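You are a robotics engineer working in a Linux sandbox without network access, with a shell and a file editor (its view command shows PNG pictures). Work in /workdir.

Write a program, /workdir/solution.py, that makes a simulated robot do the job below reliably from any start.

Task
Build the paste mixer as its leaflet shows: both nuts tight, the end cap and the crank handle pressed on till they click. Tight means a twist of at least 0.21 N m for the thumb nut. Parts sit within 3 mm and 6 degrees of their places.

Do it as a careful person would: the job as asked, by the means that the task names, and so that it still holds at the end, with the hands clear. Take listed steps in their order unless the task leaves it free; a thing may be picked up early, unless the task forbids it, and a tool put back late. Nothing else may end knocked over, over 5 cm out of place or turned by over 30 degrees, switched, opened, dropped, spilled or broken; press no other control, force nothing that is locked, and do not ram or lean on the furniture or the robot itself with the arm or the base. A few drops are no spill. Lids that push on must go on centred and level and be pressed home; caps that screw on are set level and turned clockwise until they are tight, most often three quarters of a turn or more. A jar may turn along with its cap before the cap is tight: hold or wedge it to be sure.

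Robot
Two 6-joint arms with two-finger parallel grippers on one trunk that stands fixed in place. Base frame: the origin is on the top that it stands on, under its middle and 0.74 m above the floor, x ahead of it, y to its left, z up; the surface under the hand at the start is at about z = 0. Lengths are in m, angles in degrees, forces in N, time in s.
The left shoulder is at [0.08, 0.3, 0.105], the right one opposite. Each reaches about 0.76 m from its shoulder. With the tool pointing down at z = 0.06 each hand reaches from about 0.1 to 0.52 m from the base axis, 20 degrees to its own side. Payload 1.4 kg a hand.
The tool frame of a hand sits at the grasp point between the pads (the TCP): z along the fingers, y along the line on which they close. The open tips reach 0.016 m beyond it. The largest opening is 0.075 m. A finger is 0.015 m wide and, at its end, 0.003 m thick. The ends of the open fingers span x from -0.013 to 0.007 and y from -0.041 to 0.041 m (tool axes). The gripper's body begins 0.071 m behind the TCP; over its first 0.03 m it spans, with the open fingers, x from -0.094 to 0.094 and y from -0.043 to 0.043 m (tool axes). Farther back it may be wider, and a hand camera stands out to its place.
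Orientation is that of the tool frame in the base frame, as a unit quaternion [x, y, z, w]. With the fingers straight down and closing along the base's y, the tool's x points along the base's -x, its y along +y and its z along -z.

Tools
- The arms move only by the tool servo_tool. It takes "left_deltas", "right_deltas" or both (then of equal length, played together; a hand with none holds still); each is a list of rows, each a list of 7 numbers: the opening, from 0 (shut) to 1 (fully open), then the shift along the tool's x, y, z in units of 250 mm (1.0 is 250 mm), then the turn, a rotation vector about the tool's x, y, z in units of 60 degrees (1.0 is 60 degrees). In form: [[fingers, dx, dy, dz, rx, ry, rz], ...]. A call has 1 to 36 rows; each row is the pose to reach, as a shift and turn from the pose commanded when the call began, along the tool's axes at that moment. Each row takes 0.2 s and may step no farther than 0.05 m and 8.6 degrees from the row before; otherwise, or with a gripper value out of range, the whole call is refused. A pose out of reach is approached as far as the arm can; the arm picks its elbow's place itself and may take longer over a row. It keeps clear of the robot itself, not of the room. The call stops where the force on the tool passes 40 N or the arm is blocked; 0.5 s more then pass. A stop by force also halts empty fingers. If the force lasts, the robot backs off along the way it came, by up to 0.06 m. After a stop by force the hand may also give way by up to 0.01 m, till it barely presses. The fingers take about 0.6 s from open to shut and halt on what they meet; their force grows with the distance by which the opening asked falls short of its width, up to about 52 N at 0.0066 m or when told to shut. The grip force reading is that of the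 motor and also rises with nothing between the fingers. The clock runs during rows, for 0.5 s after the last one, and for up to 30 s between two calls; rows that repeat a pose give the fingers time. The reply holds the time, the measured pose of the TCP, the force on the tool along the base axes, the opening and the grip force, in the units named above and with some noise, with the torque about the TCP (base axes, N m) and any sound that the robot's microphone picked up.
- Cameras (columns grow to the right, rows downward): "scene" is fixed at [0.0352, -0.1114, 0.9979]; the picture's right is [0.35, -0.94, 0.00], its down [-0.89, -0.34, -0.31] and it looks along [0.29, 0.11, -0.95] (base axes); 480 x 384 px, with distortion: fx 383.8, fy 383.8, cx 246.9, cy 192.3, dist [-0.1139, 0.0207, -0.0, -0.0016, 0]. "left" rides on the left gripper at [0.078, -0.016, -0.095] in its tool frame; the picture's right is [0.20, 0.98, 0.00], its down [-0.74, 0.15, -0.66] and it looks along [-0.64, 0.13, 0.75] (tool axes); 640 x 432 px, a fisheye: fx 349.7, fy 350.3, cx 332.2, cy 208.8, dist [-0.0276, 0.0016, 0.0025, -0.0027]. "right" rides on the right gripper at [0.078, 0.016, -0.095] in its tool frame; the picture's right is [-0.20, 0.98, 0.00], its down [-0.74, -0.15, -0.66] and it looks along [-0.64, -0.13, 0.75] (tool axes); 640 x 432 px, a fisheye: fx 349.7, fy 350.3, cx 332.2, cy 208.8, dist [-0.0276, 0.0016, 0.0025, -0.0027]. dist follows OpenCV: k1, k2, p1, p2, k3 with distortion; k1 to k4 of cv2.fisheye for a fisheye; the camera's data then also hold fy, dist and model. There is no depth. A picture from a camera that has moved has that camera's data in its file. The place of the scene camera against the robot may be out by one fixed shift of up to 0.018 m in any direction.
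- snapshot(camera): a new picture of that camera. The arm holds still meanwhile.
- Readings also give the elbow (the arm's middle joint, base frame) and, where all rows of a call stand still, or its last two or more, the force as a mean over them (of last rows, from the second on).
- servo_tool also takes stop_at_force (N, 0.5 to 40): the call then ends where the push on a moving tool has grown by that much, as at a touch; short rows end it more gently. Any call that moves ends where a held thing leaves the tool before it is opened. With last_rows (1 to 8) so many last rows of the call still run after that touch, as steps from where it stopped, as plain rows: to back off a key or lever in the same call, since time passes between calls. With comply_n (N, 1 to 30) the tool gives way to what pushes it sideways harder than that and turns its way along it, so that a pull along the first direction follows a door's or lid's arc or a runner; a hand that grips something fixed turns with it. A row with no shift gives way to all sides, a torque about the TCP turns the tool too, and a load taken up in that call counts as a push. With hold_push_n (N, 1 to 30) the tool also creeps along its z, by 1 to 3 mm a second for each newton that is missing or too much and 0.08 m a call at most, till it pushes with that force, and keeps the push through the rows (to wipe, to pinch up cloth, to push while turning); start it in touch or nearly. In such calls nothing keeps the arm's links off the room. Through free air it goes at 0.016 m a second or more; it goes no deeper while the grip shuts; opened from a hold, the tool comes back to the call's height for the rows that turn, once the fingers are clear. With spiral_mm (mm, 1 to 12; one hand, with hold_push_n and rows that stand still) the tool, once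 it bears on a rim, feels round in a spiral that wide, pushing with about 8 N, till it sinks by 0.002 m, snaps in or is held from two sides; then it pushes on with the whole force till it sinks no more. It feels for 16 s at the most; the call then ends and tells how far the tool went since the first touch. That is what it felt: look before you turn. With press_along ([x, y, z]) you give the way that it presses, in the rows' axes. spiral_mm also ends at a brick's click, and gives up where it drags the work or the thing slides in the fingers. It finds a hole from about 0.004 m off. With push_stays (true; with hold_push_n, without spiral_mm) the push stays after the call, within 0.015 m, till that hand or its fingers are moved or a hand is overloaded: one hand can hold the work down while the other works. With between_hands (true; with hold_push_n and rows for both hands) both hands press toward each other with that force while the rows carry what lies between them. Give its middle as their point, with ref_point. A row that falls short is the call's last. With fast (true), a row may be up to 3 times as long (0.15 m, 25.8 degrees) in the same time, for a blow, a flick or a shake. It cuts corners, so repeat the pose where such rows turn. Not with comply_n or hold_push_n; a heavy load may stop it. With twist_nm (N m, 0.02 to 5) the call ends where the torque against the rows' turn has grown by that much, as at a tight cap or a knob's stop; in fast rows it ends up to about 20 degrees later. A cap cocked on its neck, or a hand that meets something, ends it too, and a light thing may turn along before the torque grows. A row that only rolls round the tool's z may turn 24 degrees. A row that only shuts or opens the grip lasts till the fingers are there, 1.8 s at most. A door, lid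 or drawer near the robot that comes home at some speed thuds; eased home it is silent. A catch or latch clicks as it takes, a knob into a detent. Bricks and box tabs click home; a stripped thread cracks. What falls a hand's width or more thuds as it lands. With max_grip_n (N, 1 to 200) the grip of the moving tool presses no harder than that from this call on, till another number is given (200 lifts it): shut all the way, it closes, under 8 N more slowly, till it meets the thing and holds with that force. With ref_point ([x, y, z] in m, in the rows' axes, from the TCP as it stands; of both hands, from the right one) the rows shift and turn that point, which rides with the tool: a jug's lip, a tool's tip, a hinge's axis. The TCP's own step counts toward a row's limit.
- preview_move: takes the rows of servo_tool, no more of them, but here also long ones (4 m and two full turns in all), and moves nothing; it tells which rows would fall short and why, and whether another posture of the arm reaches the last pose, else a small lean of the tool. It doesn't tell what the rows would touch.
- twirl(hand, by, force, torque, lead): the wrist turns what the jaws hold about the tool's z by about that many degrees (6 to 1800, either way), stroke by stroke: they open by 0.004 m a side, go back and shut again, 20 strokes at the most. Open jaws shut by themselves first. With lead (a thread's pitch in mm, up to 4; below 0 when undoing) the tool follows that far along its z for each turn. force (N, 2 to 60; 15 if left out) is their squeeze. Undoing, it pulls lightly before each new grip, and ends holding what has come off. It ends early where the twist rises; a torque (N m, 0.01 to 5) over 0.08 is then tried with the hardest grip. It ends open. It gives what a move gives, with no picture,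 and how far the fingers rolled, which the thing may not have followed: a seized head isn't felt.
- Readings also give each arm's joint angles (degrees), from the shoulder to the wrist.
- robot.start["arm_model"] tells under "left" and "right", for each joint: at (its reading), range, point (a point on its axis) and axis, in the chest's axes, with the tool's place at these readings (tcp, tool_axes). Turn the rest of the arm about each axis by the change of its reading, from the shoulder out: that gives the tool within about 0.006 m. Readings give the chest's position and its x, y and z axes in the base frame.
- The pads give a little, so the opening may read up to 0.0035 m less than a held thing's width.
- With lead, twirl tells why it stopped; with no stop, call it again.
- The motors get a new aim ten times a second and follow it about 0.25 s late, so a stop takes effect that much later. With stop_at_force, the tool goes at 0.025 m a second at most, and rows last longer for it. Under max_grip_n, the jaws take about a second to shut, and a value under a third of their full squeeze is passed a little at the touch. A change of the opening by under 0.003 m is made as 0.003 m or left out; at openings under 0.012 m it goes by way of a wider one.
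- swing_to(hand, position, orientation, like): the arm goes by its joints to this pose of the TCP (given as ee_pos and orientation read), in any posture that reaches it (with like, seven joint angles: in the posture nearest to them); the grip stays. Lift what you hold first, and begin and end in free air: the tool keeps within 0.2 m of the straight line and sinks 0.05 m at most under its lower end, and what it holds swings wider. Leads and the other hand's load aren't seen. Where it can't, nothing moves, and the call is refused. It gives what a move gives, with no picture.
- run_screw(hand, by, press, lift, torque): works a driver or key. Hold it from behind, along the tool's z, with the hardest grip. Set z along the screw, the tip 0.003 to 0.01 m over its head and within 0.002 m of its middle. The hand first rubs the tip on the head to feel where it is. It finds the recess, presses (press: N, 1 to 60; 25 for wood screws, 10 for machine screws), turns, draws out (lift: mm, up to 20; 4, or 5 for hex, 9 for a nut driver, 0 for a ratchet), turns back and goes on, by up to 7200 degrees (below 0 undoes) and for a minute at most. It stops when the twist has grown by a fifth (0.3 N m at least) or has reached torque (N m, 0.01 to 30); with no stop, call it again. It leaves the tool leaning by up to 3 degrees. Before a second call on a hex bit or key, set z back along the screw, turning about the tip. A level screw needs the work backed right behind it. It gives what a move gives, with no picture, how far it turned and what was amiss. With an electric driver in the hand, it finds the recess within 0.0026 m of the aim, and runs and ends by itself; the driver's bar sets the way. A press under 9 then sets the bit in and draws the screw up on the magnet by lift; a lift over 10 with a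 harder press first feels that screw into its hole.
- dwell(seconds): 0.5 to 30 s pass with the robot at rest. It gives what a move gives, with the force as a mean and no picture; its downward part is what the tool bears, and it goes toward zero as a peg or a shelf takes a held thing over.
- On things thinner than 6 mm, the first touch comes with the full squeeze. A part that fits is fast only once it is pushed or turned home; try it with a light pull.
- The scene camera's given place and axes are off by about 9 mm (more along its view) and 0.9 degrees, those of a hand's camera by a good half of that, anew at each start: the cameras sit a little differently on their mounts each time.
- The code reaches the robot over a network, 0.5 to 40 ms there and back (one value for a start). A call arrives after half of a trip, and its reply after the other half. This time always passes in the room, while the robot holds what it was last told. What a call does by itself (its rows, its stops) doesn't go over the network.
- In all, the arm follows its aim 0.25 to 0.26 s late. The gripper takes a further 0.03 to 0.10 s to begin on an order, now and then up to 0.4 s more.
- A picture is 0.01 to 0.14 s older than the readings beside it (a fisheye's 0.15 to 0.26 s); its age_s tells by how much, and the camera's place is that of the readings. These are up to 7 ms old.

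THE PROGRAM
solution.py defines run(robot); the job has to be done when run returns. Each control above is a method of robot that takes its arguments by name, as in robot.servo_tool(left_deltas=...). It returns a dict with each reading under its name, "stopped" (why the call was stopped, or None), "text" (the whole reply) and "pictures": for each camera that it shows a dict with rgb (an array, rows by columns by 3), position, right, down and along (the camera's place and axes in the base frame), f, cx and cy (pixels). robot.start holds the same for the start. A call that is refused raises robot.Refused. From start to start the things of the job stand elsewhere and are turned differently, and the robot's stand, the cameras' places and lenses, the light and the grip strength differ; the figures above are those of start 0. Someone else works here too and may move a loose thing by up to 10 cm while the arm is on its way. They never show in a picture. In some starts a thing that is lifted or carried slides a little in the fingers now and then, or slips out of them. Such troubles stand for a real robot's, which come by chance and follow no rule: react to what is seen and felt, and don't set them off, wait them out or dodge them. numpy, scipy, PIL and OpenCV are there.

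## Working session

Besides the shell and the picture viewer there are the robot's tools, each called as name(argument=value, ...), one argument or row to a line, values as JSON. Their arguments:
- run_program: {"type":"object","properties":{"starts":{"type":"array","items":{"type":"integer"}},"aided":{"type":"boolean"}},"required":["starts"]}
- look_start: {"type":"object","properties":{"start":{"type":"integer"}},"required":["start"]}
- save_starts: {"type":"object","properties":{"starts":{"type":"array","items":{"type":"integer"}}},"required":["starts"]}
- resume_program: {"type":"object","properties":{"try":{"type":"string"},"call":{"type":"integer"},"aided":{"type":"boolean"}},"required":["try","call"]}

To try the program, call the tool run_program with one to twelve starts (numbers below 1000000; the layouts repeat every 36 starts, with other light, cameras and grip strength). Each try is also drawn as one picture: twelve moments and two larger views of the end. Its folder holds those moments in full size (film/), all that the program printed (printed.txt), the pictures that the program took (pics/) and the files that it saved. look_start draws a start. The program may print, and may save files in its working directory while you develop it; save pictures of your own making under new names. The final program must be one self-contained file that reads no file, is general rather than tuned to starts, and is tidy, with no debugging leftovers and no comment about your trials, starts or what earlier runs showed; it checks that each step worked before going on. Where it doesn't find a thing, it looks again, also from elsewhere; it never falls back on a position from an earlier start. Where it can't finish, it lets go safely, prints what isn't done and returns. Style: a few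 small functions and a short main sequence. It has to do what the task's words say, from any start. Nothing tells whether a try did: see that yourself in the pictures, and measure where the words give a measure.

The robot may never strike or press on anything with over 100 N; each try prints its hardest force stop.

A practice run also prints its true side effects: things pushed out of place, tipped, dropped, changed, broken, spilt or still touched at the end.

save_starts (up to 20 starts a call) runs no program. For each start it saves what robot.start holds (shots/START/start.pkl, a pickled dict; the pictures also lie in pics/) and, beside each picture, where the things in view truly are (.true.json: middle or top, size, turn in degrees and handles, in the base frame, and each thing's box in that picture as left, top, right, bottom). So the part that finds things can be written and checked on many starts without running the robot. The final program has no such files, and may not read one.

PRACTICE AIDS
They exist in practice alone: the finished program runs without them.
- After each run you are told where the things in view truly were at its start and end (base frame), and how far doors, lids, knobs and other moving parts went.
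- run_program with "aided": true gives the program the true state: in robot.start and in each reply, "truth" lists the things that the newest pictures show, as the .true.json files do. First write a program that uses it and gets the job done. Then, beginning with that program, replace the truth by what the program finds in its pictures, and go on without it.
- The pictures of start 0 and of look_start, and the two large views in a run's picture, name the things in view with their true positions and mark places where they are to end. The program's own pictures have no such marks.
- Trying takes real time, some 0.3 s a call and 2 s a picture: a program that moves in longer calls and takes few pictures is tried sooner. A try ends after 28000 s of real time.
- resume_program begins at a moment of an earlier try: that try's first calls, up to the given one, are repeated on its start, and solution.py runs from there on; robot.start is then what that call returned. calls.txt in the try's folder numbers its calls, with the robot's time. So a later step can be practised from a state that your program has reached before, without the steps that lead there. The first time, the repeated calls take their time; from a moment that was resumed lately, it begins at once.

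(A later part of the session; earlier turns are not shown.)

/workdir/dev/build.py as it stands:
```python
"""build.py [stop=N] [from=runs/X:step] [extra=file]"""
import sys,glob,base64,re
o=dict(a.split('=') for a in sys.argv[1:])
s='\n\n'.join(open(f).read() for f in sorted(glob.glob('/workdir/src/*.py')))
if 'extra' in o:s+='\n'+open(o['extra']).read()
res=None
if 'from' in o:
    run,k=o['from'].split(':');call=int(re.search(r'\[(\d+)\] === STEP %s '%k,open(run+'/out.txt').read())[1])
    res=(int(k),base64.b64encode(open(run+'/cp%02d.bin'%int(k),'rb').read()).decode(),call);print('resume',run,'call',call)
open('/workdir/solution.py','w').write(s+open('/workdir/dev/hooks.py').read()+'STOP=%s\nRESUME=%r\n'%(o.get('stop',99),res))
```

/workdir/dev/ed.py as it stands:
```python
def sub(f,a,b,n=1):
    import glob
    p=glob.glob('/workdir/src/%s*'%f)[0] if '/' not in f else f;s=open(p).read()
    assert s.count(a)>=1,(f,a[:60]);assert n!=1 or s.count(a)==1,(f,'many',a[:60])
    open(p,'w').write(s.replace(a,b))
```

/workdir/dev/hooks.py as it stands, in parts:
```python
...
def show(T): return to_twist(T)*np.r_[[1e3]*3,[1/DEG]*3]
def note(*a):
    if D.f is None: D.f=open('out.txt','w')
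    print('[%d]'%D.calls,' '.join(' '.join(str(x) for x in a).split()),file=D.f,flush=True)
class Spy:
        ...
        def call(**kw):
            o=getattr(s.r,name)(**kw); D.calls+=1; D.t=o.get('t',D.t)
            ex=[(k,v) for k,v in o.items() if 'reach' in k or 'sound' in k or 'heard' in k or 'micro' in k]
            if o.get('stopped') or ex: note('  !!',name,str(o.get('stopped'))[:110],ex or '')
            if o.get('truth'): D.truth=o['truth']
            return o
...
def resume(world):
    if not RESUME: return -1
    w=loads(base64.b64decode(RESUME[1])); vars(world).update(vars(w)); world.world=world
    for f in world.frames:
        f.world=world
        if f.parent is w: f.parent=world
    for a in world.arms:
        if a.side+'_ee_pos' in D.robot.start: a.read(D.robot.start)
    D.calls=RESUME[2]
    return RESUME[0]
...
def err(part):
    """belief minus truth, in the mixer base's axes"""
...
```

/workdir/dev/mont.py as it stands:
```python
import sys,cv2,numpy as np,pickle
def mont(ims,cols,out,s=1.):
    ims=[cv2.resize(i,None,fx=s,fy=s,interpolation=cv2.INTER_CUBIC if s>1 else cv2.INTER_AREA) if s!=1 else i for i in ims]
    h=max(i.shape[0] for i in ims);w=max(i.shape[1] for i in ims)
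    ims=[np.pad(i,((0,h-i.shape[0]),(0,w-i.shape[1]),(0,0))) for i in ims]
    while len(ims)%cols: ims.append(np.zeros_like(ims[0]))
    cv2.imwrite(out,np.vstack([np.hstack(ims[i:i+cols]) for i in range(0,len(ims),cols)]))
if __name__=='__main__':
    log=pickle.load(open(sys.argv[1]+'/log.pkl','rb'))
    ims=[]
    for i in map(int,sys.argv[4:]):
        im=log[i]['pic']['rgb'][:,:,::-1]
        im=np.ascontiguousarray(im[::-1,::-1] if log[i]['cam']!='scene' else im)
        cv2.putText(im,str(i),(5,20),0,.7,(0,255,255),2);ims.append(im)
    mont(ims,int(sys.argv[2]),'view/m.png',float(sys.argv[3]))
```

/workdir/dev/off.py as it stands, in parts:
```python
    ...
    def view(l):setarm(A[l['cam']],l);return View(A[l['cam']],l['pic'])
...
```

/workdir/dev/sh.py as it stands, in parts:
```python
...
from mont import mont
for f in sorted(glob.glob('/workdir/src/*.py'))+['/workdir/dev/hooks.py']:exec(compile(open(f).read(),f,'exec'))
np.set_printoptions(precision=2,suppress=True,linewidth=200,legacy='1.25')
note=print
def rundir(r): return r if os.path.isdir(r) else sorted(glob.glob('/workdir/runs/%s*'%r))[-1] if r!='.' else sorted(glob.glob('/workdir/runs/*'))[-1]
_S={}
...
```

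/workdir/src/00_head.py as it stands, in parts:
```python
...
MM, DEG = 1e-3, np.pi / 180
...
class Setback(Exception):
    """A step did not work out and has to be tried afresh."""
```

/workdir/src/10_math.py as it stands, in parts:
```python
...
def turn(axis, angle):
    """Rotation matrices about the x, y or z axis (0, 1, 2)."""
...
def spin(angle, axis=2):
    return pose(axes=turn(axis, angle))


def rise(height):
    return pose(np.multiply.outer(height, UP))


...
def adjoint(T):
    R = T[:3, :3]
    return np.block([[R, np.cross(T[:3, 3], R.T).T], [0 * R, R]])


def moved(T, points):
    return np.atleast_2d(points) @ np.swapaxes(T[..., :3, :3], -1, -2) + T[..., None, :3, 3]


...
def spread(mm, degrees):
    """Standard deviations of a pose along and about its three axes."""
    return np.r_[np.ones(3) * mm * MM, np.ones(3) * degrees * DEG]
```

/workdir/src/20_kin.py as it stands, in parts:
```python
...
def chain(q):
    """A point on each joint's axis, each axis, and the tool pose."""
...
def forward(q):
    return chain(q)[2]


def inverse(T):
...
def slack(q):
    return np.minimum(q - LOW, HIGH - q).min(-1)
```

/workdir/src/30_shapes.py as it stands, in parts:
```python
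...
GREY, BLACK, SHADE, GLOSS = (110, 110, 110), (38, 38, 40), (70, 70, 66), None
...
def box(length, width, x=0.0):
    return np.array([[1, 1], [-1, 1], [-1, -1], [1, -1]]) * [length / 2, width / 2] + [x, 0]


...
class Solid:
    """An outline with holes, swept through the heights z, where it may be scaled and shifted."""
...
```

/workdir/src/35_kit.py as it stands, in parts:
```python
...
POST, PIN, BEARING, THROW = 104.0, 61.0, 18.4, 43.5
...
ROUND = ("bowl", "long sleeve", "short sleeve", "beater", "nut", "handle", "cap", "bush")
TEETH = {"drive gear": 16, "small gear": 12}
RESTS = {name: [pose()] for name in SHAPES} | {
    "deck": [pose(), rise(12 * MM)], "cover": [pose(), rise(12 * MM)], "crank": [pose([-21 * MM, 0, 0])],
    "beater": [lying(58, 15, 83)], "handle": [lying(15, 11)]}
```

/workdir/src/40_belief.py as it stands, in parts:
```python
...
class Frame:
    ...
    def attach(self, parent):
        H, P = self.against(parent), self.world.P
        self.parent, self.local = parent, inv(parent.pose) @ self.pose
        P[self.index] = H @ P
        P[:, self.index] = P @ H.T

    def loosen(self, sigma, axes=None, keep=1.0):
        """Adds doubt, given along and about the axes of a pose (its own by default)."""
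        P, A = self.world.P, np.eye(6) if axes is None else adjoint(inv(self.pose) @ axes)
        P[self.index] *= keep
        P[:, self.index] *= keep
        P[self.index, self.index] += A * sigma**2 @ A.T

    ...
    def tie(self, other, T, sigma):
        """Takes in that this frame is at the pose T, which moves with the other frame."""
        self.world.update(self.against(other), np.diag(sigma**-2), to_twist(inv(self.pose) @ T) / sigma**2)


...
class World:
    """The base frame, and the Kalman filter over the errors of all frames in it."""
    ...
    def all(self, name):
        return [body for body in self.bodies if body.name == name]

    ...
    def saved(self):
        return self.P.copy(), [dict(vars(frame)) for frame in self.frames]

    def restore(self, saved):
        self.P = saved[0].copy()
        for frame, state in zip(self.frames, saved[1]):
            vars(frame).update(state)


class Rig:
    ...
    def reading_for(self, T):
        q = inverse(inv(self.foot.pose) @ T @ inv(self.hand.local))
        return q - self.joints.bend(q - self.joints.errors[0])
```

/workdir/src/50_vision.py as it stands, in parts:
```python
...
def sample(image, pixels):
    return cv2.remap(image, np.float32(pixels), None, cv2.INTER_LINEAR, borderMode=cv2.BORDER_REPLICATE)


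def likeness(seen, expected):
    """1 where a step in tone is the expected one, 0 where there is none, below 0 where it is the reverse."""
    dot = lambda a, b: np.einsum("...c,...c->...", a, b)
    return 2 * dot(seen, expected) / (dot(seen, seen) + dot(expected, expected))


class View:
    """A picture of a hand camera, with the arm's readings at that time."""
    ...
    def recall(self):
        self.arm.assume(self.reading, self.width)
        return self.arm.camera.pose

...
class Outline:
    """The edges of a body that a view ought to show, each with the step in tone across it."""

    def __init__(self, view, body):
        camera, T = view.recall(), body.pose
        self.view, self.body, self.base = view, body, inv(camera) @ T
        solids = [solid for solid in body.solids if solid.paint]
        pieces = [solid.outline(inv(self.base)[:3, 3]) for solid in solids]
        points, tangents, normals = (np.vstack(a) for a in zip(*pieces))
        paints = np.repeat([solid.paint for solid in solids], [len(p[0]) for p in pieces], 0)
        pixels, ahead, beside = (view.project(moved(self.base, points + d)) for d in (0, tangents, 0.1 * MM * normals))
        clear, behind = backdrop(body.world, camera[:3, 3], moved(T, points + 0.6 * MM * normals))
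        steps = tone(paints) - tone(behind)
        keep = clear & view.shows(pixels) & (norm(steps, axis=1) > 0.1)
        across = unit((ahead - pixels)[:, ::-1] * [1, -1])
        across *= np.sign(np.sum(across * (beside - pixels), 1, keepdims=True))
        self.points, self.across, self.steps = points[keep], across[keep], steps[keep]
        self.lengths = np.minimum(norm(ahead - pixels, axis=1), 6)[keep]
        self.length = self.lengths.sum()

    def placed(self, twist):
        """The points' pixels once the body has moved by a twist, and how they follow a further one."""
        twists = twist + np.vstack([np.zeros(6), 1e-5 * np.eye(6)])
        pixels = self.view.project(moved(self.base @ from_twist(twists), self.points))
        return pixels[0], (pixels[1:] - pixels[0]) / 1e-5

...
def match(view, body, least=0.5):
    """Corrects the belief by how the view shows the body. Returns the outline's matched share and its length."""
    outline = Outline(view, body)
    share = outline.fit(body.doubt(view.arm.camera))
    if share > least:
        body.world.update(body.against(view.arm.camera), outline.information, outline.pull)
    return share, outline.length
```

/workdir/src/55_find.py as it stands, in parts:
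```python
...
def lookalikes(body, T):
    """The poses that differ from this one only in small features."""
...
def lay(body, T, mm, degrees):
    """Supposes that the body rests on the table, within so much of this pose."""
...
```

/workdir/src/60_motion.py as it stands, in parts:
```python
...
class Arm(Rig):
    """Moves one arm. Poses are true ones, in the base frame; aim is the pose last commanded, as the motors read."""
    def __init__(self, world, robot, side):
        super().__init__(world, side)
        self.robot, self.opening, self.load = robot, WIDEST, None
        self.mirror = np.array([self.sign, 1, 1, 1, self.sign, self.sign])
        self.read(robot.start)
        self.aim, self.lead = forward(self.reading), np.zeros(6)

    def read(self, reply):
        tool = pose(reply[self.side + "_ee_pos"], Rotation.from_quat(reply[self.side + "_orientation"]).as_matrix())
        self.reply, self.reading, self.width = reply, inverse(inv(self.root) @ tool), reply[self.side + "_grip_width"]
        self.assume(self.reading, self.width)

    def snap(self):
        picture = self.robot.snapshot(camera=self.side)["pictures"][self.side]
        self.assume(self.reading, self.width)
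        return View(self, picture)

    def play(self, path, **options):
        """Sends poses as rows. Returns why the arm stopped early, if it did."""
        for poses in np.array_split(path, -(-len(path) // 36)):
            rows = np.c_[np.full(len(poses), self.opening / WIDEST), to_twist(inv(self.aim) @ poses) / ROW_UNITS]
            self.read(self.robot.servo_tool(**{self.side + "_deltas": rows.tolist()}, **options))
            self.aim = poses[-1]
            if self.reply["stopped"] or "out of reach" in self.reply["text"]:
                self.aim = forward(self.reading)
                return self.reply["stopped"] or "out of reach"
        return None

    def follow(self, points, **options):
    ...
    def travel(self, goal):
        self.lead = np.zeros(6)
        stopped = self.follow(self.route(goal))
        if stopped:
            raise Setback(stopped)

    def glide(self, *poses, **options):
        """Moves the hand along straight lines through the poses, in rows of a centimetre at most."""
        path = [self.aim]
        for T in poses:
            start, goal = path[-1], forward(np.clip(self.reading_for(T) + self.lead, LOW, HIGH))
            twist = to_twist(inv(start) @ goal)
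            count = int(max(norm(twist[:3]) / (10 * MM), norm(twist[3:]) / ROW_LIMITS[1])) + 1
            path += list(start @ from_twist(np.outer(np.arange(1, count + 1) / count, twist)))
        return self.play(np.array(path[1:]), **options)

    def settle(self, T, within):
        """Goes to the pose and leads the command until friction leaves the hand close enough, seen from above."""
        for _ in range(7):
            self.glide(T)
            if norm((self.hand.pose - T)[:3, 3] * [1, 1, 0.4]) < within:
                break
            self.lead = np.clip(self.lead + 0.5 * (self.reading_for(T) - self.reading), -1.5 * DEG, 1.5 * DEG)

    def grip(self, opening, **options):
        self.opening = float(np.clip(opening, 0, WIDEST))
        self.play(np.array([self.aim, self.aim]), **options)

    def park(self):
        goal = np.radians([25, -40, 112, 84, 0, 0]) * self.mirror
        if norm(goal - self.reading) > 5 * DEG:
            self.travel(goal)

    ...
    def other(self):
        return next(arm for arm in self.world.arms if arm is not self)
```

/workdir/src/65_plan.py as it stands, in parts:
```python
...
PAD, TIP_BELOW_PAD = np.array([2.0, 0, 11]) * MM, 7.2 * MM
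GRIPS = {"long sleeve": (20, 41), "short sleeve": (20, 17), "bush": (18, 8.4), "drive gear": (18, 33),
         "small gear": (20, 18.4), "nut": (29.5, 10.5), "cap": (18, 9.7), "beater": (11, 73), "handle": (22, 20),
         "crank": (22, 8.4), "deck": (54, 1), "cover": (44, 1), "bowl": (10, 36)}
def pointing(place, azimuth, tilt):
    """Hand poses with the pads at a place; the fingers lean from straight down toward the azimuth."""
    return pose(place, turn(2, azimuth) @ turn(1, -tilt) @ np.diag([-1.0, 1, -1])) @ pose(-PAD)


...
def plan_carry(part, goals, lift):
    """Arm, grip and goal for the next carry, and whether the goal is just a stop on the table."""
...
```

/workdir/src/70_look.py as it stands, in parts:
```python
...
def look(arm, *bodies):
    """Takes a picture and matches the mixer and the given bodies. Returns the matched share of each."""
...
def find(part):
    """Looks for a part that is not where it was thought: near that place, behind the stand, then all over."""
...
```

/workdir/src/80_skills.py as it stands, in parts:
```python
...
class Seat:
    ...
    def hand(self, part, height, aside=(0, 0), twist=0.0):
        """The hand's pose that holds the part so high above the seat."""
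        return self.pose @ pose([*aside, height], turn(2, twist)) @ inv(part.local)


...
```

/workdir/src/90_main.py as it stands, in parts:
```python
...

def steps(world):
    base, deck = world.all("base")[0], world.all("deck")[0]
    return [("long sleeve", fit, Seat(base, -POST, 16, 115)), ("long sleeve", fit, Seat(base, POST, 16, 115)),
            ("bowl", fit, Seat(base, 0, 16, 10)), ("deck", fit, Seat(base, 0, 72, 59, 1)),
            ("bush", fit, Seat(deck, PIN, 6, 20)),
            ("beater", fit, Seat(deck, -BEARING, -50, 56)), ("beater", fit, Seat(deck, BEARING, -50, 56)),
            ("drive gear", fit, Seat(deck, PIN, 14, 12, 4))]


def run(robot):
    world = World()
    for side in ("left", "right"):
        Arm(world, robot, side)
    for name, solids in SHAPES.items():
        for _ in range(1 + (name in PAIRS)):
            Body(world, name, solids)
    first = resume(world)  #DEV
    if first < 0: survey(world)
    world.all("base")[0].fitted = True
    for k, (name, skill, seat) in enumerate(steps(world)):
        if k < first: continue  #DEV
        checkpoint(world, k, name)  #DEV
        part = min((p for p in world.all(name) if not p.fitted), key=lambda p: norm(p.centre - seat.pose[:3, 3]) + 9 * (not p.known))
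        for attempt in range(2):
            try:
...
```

View /workdir/view/m.png

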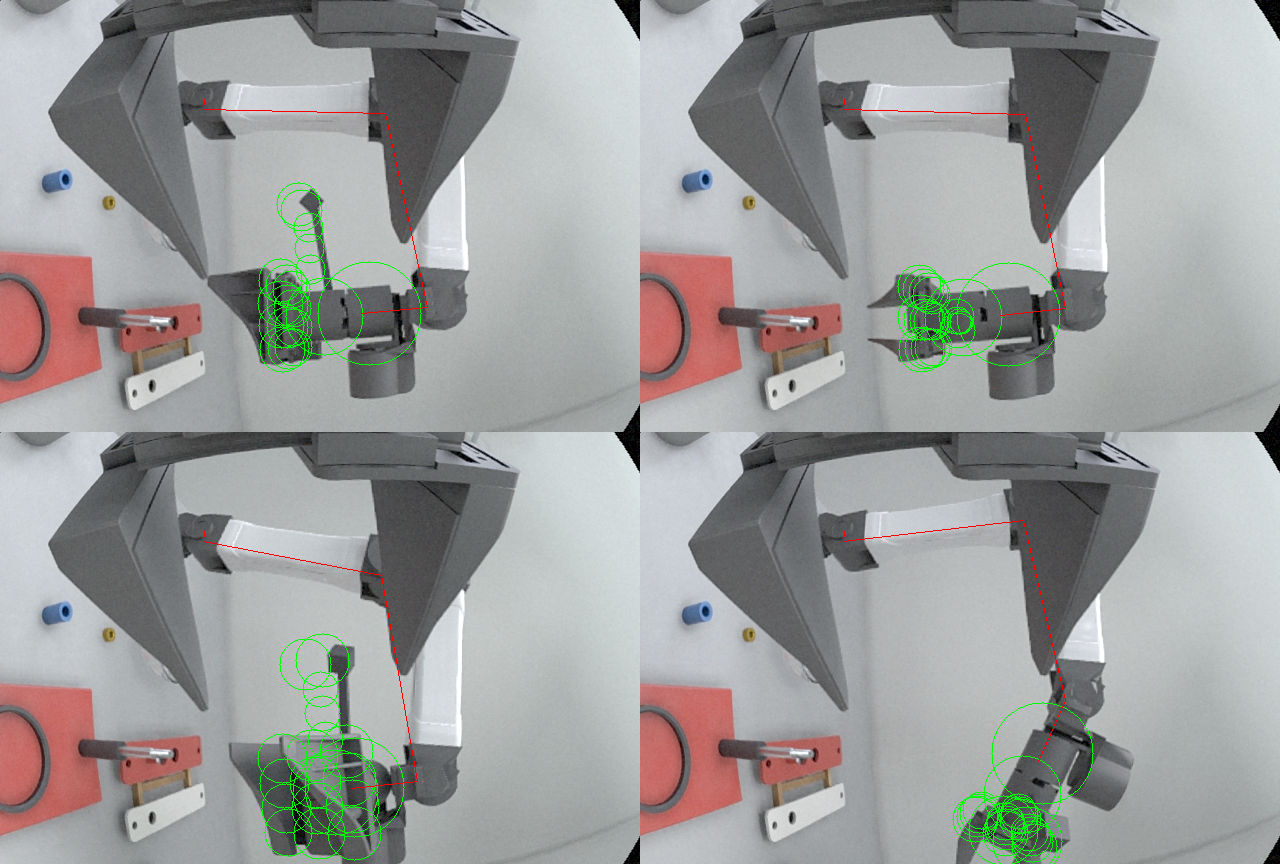

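```bash
cd /workdir && python3 - <<'E'
import sys;sys.path.insert(0,'/workdir/dev')
from ed import sub
sub('60','''[[-44, 0, -125, 44], [-44, 0, -175, 58], [86, 10, -103, 27], [86, -10, -103, 27]]''','''[[-44, 0, -125, 44], [86, 12, -105, 23], [86, -12, -105, 23]]''')
sub('60','''[[x, 0, -112, 18] for x in (10, 35, 60)]''','''[[x, 0, -115, 18] for x in (10, 35, 60)]''')
sub('60','''def room(world, T, balls, ignore=()):
    """The least gap between the balls, carried to each pose, and the table or any body."""
    points = moved(T, balls[:, :3])
    gaps''','''def wrist_balls(q):
    """Centres of balls, 42 mm in radius, that cover the wrist and the motor that stands out from it."""
    points, axes, _ = chain(q)
    return np.concatenate([points[..., 3:5, :], points[..., 4:, :] - [[0.04], [0.07]] * axes[..., 4:5, :]], -2)


def room(world, points, radii, ignore=()):
    """The least gap between each set of balls and the table or any body."""
    gaps''')
sub('60','''            local = moved(inv(body.pose) @ T, balls[:, :3])
            near = (np.abs(local - body.middle) - body.size / 2).max(-1) < balls[:, 3] + 20 * MM''','''            local = moved(inv(body.pose), points)
            near = (np.abs(local - body.middle) - body.size / 2).max(-1) < radii + 20 * MM''')
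sub('60','''(gaps - balls[:, 3]).min(-1)''','''(gaps - radii).min(-1)''')
sub('60','''        return room(self.world, T, balls, (self.hand''','''        wrist = moved(self.foot.pose, wrist_balls(inverse(inv(self.foot.pose) @ T)))
        points, radii = np.concatenate([moved(T, balls[:, :3]), wrist], -2), np.r_[balls[:, 3], [42 * MM] * 4]
        return room(self.world, points, radii, (self.hand''')
E
cat > /tmp/x.py <<'E'
def run(robot):
    world=World();[Arm(world,robot,s) for s in('left','right')];resume(world);L,R=world.arms
    R.park();L.opening=0
    for az,tilt in((-50,15),(-50,45),(10,35)):
        T=pointing(np.array([.29,.2,.005]),az*DEG,tilt*DEG)
        L.travel(L.reading_for(rise(.02)@T))
        for d in(8,-6,-12,-18,-24,-18,-12,-6,20):
            L.glide(rise(d*MM)@T);note(az,tilt,d,(inverse(L.aim)-L.reading)/DEG,L.reply['left_force'],L.reply['left_moment'],(L.hand.pose-T)[:3,3]/MM)
E
python3 dev/build.py from=runs/008_start8:2 extra=/tmp/x.py
```

```text
resume runs/008_start8 call 187
```

resume_program(
  try="008_start8",
  call=187,
  aided=true,
)

```text
start 8: the program ran to its end; ended at 235 s after 31 calls; force stops 6, the hardest at 58 N; side effects: none; picture: runs/015_start8/film.png
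truly, at the start (base frame, m): mixer base middle [0.355, 0.03, 0.066], turned -90.0 degrees; mixer bowl middle [0.224, 0.305, 0.024], turned 85.0 degrees; gear deck middle [0.39, 0.315, 0.025], turned -93.0 degrees; gear cover middle [0.471, 0.31, 0.015], turned -93.0 degrees; long sleeve middle [0.46, 0.154, 0.028], turned -96.0 degrees; short sleeve middle [0.218, 0.095, 0.015], turned -10.0 degrees; beater middle [0.372, -0.212, 0.013], turned 158.0 degrees; small gear middle [0.329, -0.364, 0.01], turned 64.0 degrees; long sleeve middle [0.232, -0.036, 0.028], turned 10.0 degrees; short sleeve middle [0.362, -0.298, 0.015], turned 57.0 degrees; beater middle [0.117, -0.129, 0.013], turned 93.0 degrees; small gear middle [0.561, -0.223, 0.01], turned 59.0 degrees; bush middle [0.223, 0.199, 0.004], turned -11.0 degrees; drive gear middle [0.214, -0.406, 0.035], turned -122.0 degrees; crank arm middle [0.166, -0.053, 0.015], turned 8.0 degrees; thumb nut middle [0.496, -0.005, 0.007], turned -20.0 degrees
truly, at the end (base frame, m): mixer base middle [0.355, 0.03, 0.066], turned -90.0 degrees; mixer bowl middle [0.199, 0.307, 0.024], turned 108.0 degrees; gear deck middle [0.39, 0.315, 0.025], turned -93.0 degrees; gear cover middle [0.471, 0.31, 0.015], turned -93.0 degrees; long sleeve middle [0.355, 0.134, 0.044], turned -96.0 degrees; short sleeve middle [0.218, 0.095, 0.015], turned -10.0 degrees; beater middle [0.372, -0.212, 0.013], turned 158.0 degrees; small gear middle [0.329, -0.364, 0.01], turned 64.0 degrees; long sleeve middle [0.355, -0.074, 0.044], turned -19.0 degrees; short sleeve middle [0.362, -0.298, 0.015], turned 57.0 degrees; beater middle [0.117, -0.129, 0.013], turned 93.0 degrees; small gear middle [0.561, -0.223, 0.01], turned 59.0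 degrees; bush middle [0.223, 0.199, 0.004], turned -11.0 degrees; drive gear middle [0.214, -0.406, 0.035], turned -122.0 degrees; crank arm middle [0.166, -0.053, 0.015], turned 8.0 degrees; thumb nut middle [0.496, -0.005, 0.007], turned -20.0 degrees
```

```bash
cd /workdir && cat $(ls -d runs/* | tail -1)/out.txt | cut -c1-170; cat > /tmp/a.py <<'E'
import sys;sys.path.insert(0,'/workdir/dev')
from sh import *
P=pickle.load(open(rundir('.')+'/plays.pkl','rb'))
E=[];Tq=[]
for c,s,a,q,F,r,t in P:
    pts,ax,T=chain(q);J=np.c_[np.cross(ax,T[:3,3]-pts),ax];E.append(a-q);Tq.append(-J@F)
E,Tq=np.array(E),np.array(Tq)
for j in range(6):print(j,'K %.1f corr %.2f  sd err %.2f deg, max %.2f'%(np.polyfit(E[:,j],Tq[:,j],1)[0],np.corrcoef(E[:,j],Tq[:,j])[0,1],E[:,j].std()/DEG,abs(E[:,j]).max()/DEG))
E
python3 /tmp/a.py
```

```text
[190] -50 15 8 [-0.4 0.3 0. -0.3 0. -0.5] [1.3, -0.8, 0.7] [0.02, 0.05, 0.01] [0.6 2. 9.5]
[191] -50 15 -6 [-0.3 1.1 1.1 -2.2 0. -0.4] [0.0, 1.2, 9.2] [0.0, -0.05, -0.05] [0.1 1.6 2.3]
[192] -50 15 -12 [-0.3 1.7 1.9 -3.7 0. -0.4] [-0.5, 1.6, 18.1] [0.1, 0.1, -0.08] [0.1 1.5 2. ]
[193] -50 15 -18 [-0.3 2.4 2.8 -5.2 0. -0.4] [-1.9, 2.5, 20.2] [0.02, -0.04, -0.06] [0.1 1.5 1.9]
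[194] -50 15 -24 [-0.3 3.2 3.4 -6.6 0. -0.4] [-3.4, 2.0, 26.8] [0.13, 0.07, -0.06] [-0.2 1.7 1.1]
[195] -50 15 -18 [-0.1 2.6 2.6 -5.1 0.2 -0.3] [-1.8, 1.5, 18.8] [0.14, 0.07, -0.09] [-0.2 1.3 1.8]
[196] -50 15 -12 [-0.1 1.9 1.8 -3.5 0.2 -0.3] [-0.3, 1.2, 13.4] [0.01, 0.06, -0.03] [-0.2 1.5 2. ]
[197] -50 15 -6 [-0.1 1.2 0.9 -2. 0.2 -0.3] [-1.1, 1.0, 8.4] [0.12, 0.07, -0.03] [-0.2 1.4 2.2]
[198] -50 15 20 [-0.1 0.1 -0.3 -0.1 0.2 -0.2] [-0.9, 0.0, -1.4] [-0.06, -0.08, -0.01] [-1.4 1.8 18.9]
[200] -50 45 8 [ 0.2 0.6 0.1 -0.4 0.3 0.1] [-3.1, 1.4, 0.9] [0.02, 0.1, -0.07] [-0.1 -0.1 9.8]
[201] -50 45 -6 [-0.6 1.7 1.5 -3.1 -0.8 -0.2] [-8.1, 6.2, 15.0] [0.14, 0.02, -0.09] [0.4 0.1 3.8]
[202] -50 45 -12 [-0.7 2.5 2.2 -4.8 -1.1 0.1] [-10.9, 11.3, 25.6] [0.16, 0.11, -0.19] [-0.4 0.1 1.6]
[203] !! servo_tool stopped in row 1 (left hand): the force on the tool passed its limit at 45 N (the readings are from after the
[203] -50 45 -18 [0. 0. 0. 0. 0. 0.] [-4.1, 1.3, 5.0] [0.11, 0.11, 0.01] [-2.2 0.2 4.4]
[204] !! servo_tool stopped in row 3 (left hand): the force on the tool passed its limit at 48 N (the readings are from after the
[204] -50 45 -24 [-0. -0. 0. 0. 0. -0.] [-4.3, 1.6, 4.5] [0.07, 0.06, -0.01] [-4. -0.4 4.4]
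[205] !! servo_tool stopped in row 3 (left hand): the force on the tool passed its limit at 58 N (the readings are from after the
[205] -50 45 -18 [0. 0. 0. 0. 0. 0.] [-4.9, 2.8, 5.7] [0.1, 0.09, -0.02] [-8.1 -0.5 4.4]
[206] !! servo_tool stopped in row 2 (left hand): the force on the tool passed its limit at 56 N (the readings are from after the
[206] -50 45 -12 [0. 0. 0. 0. 0. 0.] [-4.7, 1.8, 5.6] [0.1, 0.1, -0.02] [-13.7 -1. 4.6]
[207] !! servo_tool stopped in row 2 (left hand): the force on the tool passed its limit at 50 N (the readings are from after the
[207] -50 45 -6 [0. 0. 0. 0. 0. 0.] [-4.9, 1.8, 5.1] [0.11, 0.06, 0.03] [-18.9 -2. 4.6]
[208] -50 45 20 [ 0. -0.4 -0.6 2. 0.7 -0.5] [-0.3, 0.2, -0.8] [0.03, 0.05, -0.02] [ 4.3 1.3 18.1]
[210] 10 35 8 [-0.3 -0.5 -0.3 2.1 1.1 -0.9] [-0.6, -1.3, 3.2] [0.06, 0.07, 0.06] [6.6 1.2 8.1]
[211] 10 35 -6 [ 0. 0.8 1.2 -0.7 1.6 -0.9] [-7.3, 0.8, 16.2] [-0.07, -0.05, 0.07] [6.4 1.4 3.4]
[212] 10 35 -12 [ 0.2 1.5 1.8 -2. 1.6 -1.2] [-8.2, 1.3, 22.5] [-0.05, 0.12, 0.08] [5.9 1.5 1.3]
[213] 10 35 -18 [ 0.4 2.3 2.6 -3.8 1.9 -1.3] [-13.9, 1.5, 27.6] [-0.1, 0.0, 0.15] [5.7 1.4 0.9]
[214] !! servo_tool stopped in row 1 (left hand): the force on the tool passed its limit at 45 N (the readings are from after the
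[214] 10 35 -24 [ 0. -0. 0. 0. 0. 0.] [-3.8, 2.3, 3.4] [0.08, 0.03, 0.0] [2. 4.2 3.9]
[215] 10 35 -18 [ 0.5 2.6 2.8 -5.4 1.9 -1.7] [-15.8, 0.6, 30.7] [0.0, -0.07, 0.08] [1.2 4. 0.4]
[216] 10 35 -12 [ 0.3 1.7 1.9 -3.6 1.7 -1.7] [-11.8, 1.7, 23.3] [0.12, 0.05, -0.02] [1.2 4.2 0.7]
[217] 10 35 -6 [ 0.2 1.1 1.2 -2.1 1.5 -1.5] [-9.6, 1.1, 16.0] [0.14, 0.1, -0.06] [1.9 3.7 2.8]
[218] 10 35 20 [-0.4 -0.8 -0.7 2. -0.1 -0.3] [-0.3, 0.3, -0.9] [0.05, -0.04, -0.02] [ 2.8 -0.2 15.5]
[218] END t 235 real 26 cpu 1Traceback (most recent call last):
  File "/tmp/a.py", line 3, in <module>
    P=pickle.load(open(rundir('.')+'/plays.pkl','rb'))
                  ~~~~^^^^^^^^^^^^^^^^^^^^^^^^^^^^^^^
FileNotFoundError: [Errno 2] No such file or directory: './plays.pkl'
```

```bash
cd /workdir && sed -i "s/def rundir(r): return r if os.path.isdir(r) else/def rundir(r): return r if r!='.' and os.path.isdir(r) else/" dev/sh.py
python3 - <<'E'
import sys;sys.path.insert(0,'/workdir/dev')
from ed import sub
sub('60','''            self.aim = poses[-1]
            if self.reply["stopped"] or "out of reach" in self.reply["text"]:
                self.aim = forward(self.reading)
                return self.reply["stopped"] or "out of reach"
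''','''            if self.reply["stopped"] or "out of reach" in self.reply["text"]:
                self.aim, self.adrift = forward(self.reading), True
                return self.reply["stopped"] or "out of reach"
            self.aim = poses[-1]
''')
sub('60','''        self.aim, self.lead = forward(self.reading), np.zeros(6)
''','''        self.aim, self.lead, self.adrift = forward(self.reading), np.zeros(6), False
''')
sub('60','''        if stopped:
            raise Setback(stopped)

    def glide(self, *poses, **options):
        """Moves the hand along straight lines through the poses, in rows of a centimetre at most."""''','''        if stopped:
            raise Setback(stopped)
        if self.adrift:
            T = self.root @ self.aim
            note("drift", show(inv(self.aim) @ forward(self.reading)))  #DEV
            self.read(self.robot.swing_to(hand=self.side, position=T[:3, 3].tolist(), like=self.reply[self.side + "_joint angles"],
                                          orientation=Rotation.from_matrix(T[:3, :3]).as_quat().tolist()))
            note("after", show(inv(self.aim) @ forward(self.reading)))  #DEV
            self.adrift = False
        self.expect_free()

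    def expect_free(self):
        if norm((self.aim - forward(self.reading))[:3, 3]) > 9 * MM:
            self.glide(rise(5 * MM) @ self.hand.pose)
            raise Setback("something is in the arm's way")

    def glide(self, *poses, pace=10 * MM, **options):
        """Moves the hand along straight lines through the poses, by so much a row at most."""''')
sub('60','''norm(twist[:3]) / (10 * MM)''','''norm(twist[:3]) / pace''')
sub('50','''    def __init__(self, view, body):
        camera, T = view.recall(), body.pose''','''    def __init__(self, view, body, solids=None):
        camera, T = view.recall(), body.pose''')
sub('50','''for solid in body.solids if solid.paint]
        pieces''','''for solid in solids or body.solids if solid.paint]
        pieces''')
open('/workdir/src/50_vision.py','a').write('''

def track(view, body, jolt, axes=None):
    """Matches a body that may have had a jolt, which is believed only if it explains the view clearly better."""
    world, before = body.world, body.world.saved()
    best = match(view, body)[0], world.saved()
    for _ in range(2 * (best[0] < 0.88)):
        world.restore(before)
        for scale in (1, 0.25):
            body.loosen(scale * jolt, axes)
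            share = match(view, body, 0.35)[0]
        if share > max(best[0] + 0.08, 0.5):
            note("  jolt", body.name, "%.2f -> %.2f" % (best[0], share))  #DEV
            best = share, world.saved()
    world.restore(best[1])
    return best[0]
''')
E
cat > src/80_skills.py <<'E'
# ---------------------------------------------------------------- handling

class Seat:
    """Where a part belongs on another one (mm), how far it slides down to there, and how many turns of it fit."""

    def __init__(self, parent, x, z, depth, ways=24, phase=0):
        self.parent, self.depth, self.ways = parent, depth * MM, ways
        self.local = pose([x * MM, 0, z * MM], turn(2, phase * DEG))

    @property
    def pose(self):
        return self.parent.pose @ self.local

    def turns(self):
        return self.pose @ spin(np.arange(self.ways) * 2 * np.pi / self.ways)

    def choose(self, T):
        self.local = inv(self.parent.pose) @ T

    def offset(self, part):
        return (inv(self.pose) @ part.pose)[:3, 3]

    def hand(self, part, height, aside=(0, 0), twist=0.0):
        """The hand's pose that holds the part so high above the seat."""
        return self.pose @ pose([*aside, height], turn(2, twist)) @ inv(part.local)


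def sight_square(view, gear):
    """Tells by the square of a gear which of its teeth is which."""
    def score(T):
        gear.local = inv(gear.parent.pose) @ T
        outline = Outline(view, gear, [SQUARES[gear.name]])
        if not outline.length:
            return 0.0
        at, apart = outline.placed(np.zeros(6))[0], 2 * outline.across
        return likeness(sample(view.tone, [at - apart]) - sample(view.tone, [at + apart]), outline.steps).mean()
    before, options = gear.local, lookalikes(gear, gear.pose)
    scores = [score(T) for T in options]
    gear.local = before
    note("  square", np.round(scores, 2).tolist(), err(gear))  #DEV
    gear.recast(options[np.argmax(scores)])


def pick(arm, part, held):
    """Grips the part after looking at it from close by, and lifts it."""
    arm.other.park()
    arm.opening = GRIPS[part.name][0] * MM + 11 * MM
    arm.travel(arm.reading_for(rise(40 * MM) @ part.pose @ held))
    for height, doubt in ((35 * MM, 3), (12 * MM, 1)):
        arm.glide(rise(height) @ part.pose @ held)
        arm.expect_free()
        part.loosen(spread([doubt, doubt, 0], [0, 0, doubt * (part.name not in ROUND)]), pose(part.centre))
        if look(arm, part)[0] < 0.4:
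            arm.glide(rise(40 * MM) @ part.pose @ held)
            find(part)
            raise Setback("the %s was not where it had been seen" % part.name)
    arm.settle(rise(2 * MM) @ part.pose @ held, 1.0 * MM)
    arm.glide(part.pose @ held)
    look(arm, part)
    if part.name in TEETH:
        sight_square(arm.view, part)
    arm.grip(0)
    note("gripped", part.name, "width %.1f" % (arm.width / MM), "off", show(inv(held) @ inv(part.pose) @ arm.hand.pose)[:3], err(part))  #DEV
    part.attach(arm.hand)
    arm.load, part.fitted = part, False
    part.loosen(spread([0.7, 1.5, 0.7], [2, 2, 2]), arm.hand.pose @ pose(PAD))
    arm.glide(rise(40 * MM) @ arm.hand.pose)
    check_load(arm)


def check_load(arm):
    """Looks whether the part is still in the fingers, and how."""
    part = arm.load
    if arm.width < 0.25 * GRIPS[part.name][0] * MM:
        raise Setback("the %s is not in the fingers" % part.name)
    before = part.local  #DEV
    look(arm)
    part.loosen(spread(0.2, 0.4), arm.hand.pose @ pose(PAD))
    share = track(arm.view, part, spread([3, 0.3, 3], [1, 8, 1]), arm.hand.pose @ pose(PAD))
    note("  held %.2f" % share, show(pose(-PAD) @ part.local @ inv(before) @ pose(PAD)), "w %.1f" % (arm.width / MM), err(part))  #DEV


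def line_up(arm, part, seat):
    """Brings the held part just above the mouth of its seat."""
    seat.choose(min(seat.turns(), key=lambda T: norm(arm.reading_for(T @ inv(part.local)) - seat.planned)))
    arm.travel(arm.reading_for(seat.hand(part, seat.depth + 10 * MM)))
    for height, within in ((6 * MM, 1.2 * MM), (3 * MM, 0.6 * MM)):
        arm.glide(seat.hand(part, seat.depth + height))
        check_load(arm)
        arm.settle(seat.hand(part, seat.depth + height), within)


def sink(arm, part, seat, aside=(0, 0), twist=0.0):
    """Lowers the held part till it bears on something, and returns its height above the seat."""
    while True:
        goal = max(seat.offset(part)[2] - 8 * MM, -6 * MM)
        arm.glide(seat.hand(part, goal, aside, twist), pace=3.5 * MM)
        height = seat.offset(part)[2]
        if height - goal > 5.5 * MM or height < 0:
            note("  sunk", seat.offset(part) / MM, "twist %.0f" % (twist / DEG), arm.reply[arm.side + "_force"], err(part))  #DEV
            return height


def ease_down(arm, part, seat, floor=0.0):
    """Lowers the held part onto its seat; where it catches, it is lifted and tried a little aside or turned."""
    height, tries = sink(arm, part, seat), 0
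    while height > floor + min(2.5 + 0.3 * tries, 4) * MM:
        tries += 1
        if tries > 14:
            raise Setback("the %s does not go down" % part.name)
        aside = np.sqrt(tries) * MM * turn(2, 2.4 * tries)[:2, 0]
        twist = TWIST.get(part.name, 0) * DEG * (tries // 2) * (-1) ** tries
        arm.lead = np.zeros(6)
        arm.settle(seat.hand(part, height + 3 * MM, aside, twist), 0.8 * MM)
        height, before = sink(arm, part, seat, aside, twist), height
        if height < before - 4 * MM:
            seat.choose(seat.pose @ spin(twist))
            tries = 0


def let_go(arm, lift=40 * MM):
    part = arm.load
    arm.lead = np.zeros(6)
    arm.glide(arm.hand.pose)
    part.attach(arm.world)
    arm.load = None
    arm.grip(GRIPS[part.name][0] * MM + 7 * MM)
    heights = np.linspace(0, lift, 9)
    reached = np.cumprod(slack(arm.reading_for(rise(heights) @ arm.hand.pose)) > DEG)
    arm.glide(rise(heights[max(reached.sum() - 1, 0)]) @ arm.hand.pose)


def set_down(arm, T):
    """Puts the held part on the table."""
    part = arm.load
    arm.travel(arm.reading_for(rise(30 * MM) @ T @ inv(part.local)))
    check_load(arm)
    arm.glide(rise(6 * MM) @ T @ inv(part.local), rise(2 * MM) @ T @ inv(part.local), rise(-3 * MM) @ T @ inv(part.local))
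    let_go(arm)
    lay(part, T, 3, 5)
    look(arm, part)


def fetch(part, seat):
    """Gets the part into a hand that can take it to the seat, by way of the table if need be."""
    for _ in range(4):
        arm, held, goal, stop = plan_carry(part, seat.turns(), seat.depth)
        seat.planned = arm.reading_for(goal @ held)
        pick(arm, part, held)
        if not stop:
            return arm
        set_down(arm, goal)
    raise Setback("the %s cannot be brought to its place" % part.name)


def fit(part, seat, floor=0.0):
    arm = fetch(part, seat)
    line_up(arm, part, seat)
    ease_down(arm, part, seat, floor)
    let_go(arm, max(seat.depth, 35 * MM))
    part.attach(seat.parent)
    part.loosen(spread(1, 1))
    share = look(arm, part)[0]
    note("FITTED", part.name, "%.2f" % share, show(inv(seat.pose) @ part.pose), err(part))  #DEV
    if not floor:
        part.tie(seat.parent, seat.pose, spread([0.5, 0.5, 0.2], [0.3, 0.3, 30]))
    part.fitted = True


def screw_on(part, seat):
    fit(part, seat, 15.5 * MM)


def press_on(part, seat):
    fit(part, seat, seat.depth - 6 * MM)
E
python3 - <<'E'
import sys;sys.path.insert(0,'/workdir/dev')
from ed import sub
sub('35','''TEETH = {"drive gear": 16, "small gear": 12}
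''','''TEETH = {"drive gear": 16, "small gear": 12}
SQUARES = {"drive gear": Solid(GREY, [49, 50], box(10, 10)), "small gear": Solid(SHADE, [19, 19.05], box(8.8, 8.8))}
TWIST = {"small gear": 4, "crank": 2.5}
''')
sub('40','''    def loosen(''','''    def recast(self, T):
        """Names another pose of the same rigid thing as the frame."""
        A, P = adjoint(inv(T) @ self.pose), self.world.P
        self.local = inv(self.parent.pose) @ T
        P[self.index] = A @ P[self.index]
        P[:, self.index] = P[:, self.index] @ A.T

    def loosen(''')
sub('60','''        return View(self, picture)''','''        self.view = View(self, picture)
        return self.view''')
s=open('/workdir/src/90_main.py').read()
a=s.index('def steps');b=s.index('def run')
s=s[:a]+'''def steps(world):
    """The leaflet: each part, how it goes on, and where."""
    base, deck, drive, crank = (world.all(name)[0] for name in ("base", "deck", "drive gear", "crank"))
    for x in (-POST, POST):
        yield "long sleeve", fit, Seat(base, x, 16, 115)
    yield "bowl", fit, Seat(base, 0, 16, 10)
    yield "deck", fit, Seat(base, 0, 72, 59, ways=1)
    yield "bush", fit, Seat(deck, PIN, 6, 20)
    for x, phase in ((-BEARING, 0), (BEARING, 15)):
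        yield "beater", fit, Seat(deck, x, -50, 56, ways=12, phase=phase)
    yield "drive gear", fit, Seat(deck, PIN, 14, 12, ways=4)
    for beater in sorted(world.all("beater"), key=lambda body: norm(body.centre - drive.centre)):
        yield "small gear", fit, Seat(beater, 0, 64, 16, ways=4)
    for x in (-POST, POST):
        yield "short sleeve", fit, Seat(base, x, 78, 53)
    yield "cover", fit, Seat(base, 0, 108, 47, ways=1)
    for x in (-POST, POST):
        yield "nut", screw_on, Seat(base, x, 113, 18)
    yield "crank", fit, Seat(drive, 0, 49, 20, ways=4)
    yield "handle", press_on, Seat(crank, THROW, 10, 20)
    yield "cap", press_on, Seat(drive, 0, 59, 10)


'''+s[b:]
open('/workdir/src/90_main.py','w').write(s)
sub('dev/hooks.py',"        if a.side+'_ee_pos'","        a.adrift=getattr(a,'adrift',False)\n        if a.side+'_ee_pos'")
E
head -3 runs/012_start8/calls.txt; tail -1 runs/012_start8/calls.txt; python3 dev/build.py from=runs/012_start8:6 stop=14
```

```text
1 2.8 s servo_tool
2 3.7 s servo_tool
3 3.8 s snapshot
414 416.9 s snapshot
resume runs/012_start8 call 345
```

resume_program(
  try="012_start8",
  call=345,
  aided=true,
)

```text
start 8: the program ran to its end; ended at 820 s after 468 calls; force stops 0; side effects: none; picture: runs/016_start8/film.png
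truly, at the start (base frame, m): mixer base middle [0.355, 0.03, 0.066], turned -90.0 degrees; mixer bowl middle [0.224, 0.305, 0.024], turned 85.0 degrees; gear deck middle [0.39, 0.315, 0.025], turned -93.0 degrees; gear cover middle [0.471, 0.31, 0.015], turned -93.0 degrees; long sleeve middle [0.46, 0.154, 0.028], turned -96.0 degrees; short sleeve middle [0.218, 0.095, 0.015], turned -10.0 degrees; beater middle [0.372, -0.212, 0.013], turned 158.0 degrees; small gear middle [0.329, -0.364, 0.01], turned 64.0 degrees; long sleeve middle [0.232, -0.036, 0.028], turned 10.0 degrees; short sleeve middle [0.362, -0.298, 0.015], turned 57.0 degrees; beater middle [0.117, -0.129, 0.013], turned 93.0 degrees; small gear middle [0.561, -0.223, 0.01], turned 59.0 degrees; bush middle [0.223, 0.199, 0.004], turned -11.0 degrees; drive gear middle [0.214, -0.406, 0.035], turned -122.0 degrees; crank arm middle [0.166, -0.053, 0.015], turned 8.0 degrees; thumb nut middle [0.496, -0.005, 0.007], turned -20.0 degrees
truly, at the end (base frame, m): mixer base middle [0.355, 0.03, 0.066], turned -90.0 degrees; mixer bowl middle [0.356, 0.027, 0.04], turned -52.0 degrees; gear deck middle [0.355, 0.03, 0.085], turned -90.0 degrees; gear cover middle [0.356, 0.03, 0.111], turned -90.0 degrees; long sleeve middle [0.355, 0.134, 0.044], turned -96.0 degrees; short sleeve middle [0.355, 0.134, 0.093], turned -24.0 degrees; beater middle [0.355, 0.049, 0.064], turned 134.0 degrees; small gear middle [0.356, 0.012, 0.096], turned 131.0 degrees; long sleeve middle [0.355, -0.074, 0.044], turned -19.0 degrees; short sleeve middle [0.355, -0.074, 0.093], turned 118.0 degrees; beater middle [0.355, 0.012, 0.064], turned 133.0 degrees; small gear middle [0.355, 0.049, 0.096], turned 42.0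 degrees; drive gear middle [0.356, -0.031, 0.121], turned 0.0 degrees; crank arm middle [0.166, -0.053, 0.015], turned 8.0 degrees; thumb nut middle [0.355, 0.134, 0.127], turned 11.0 degrees; thumb nut middle [0.099, -0.076, 0.007], turned 81.0 degrees
```

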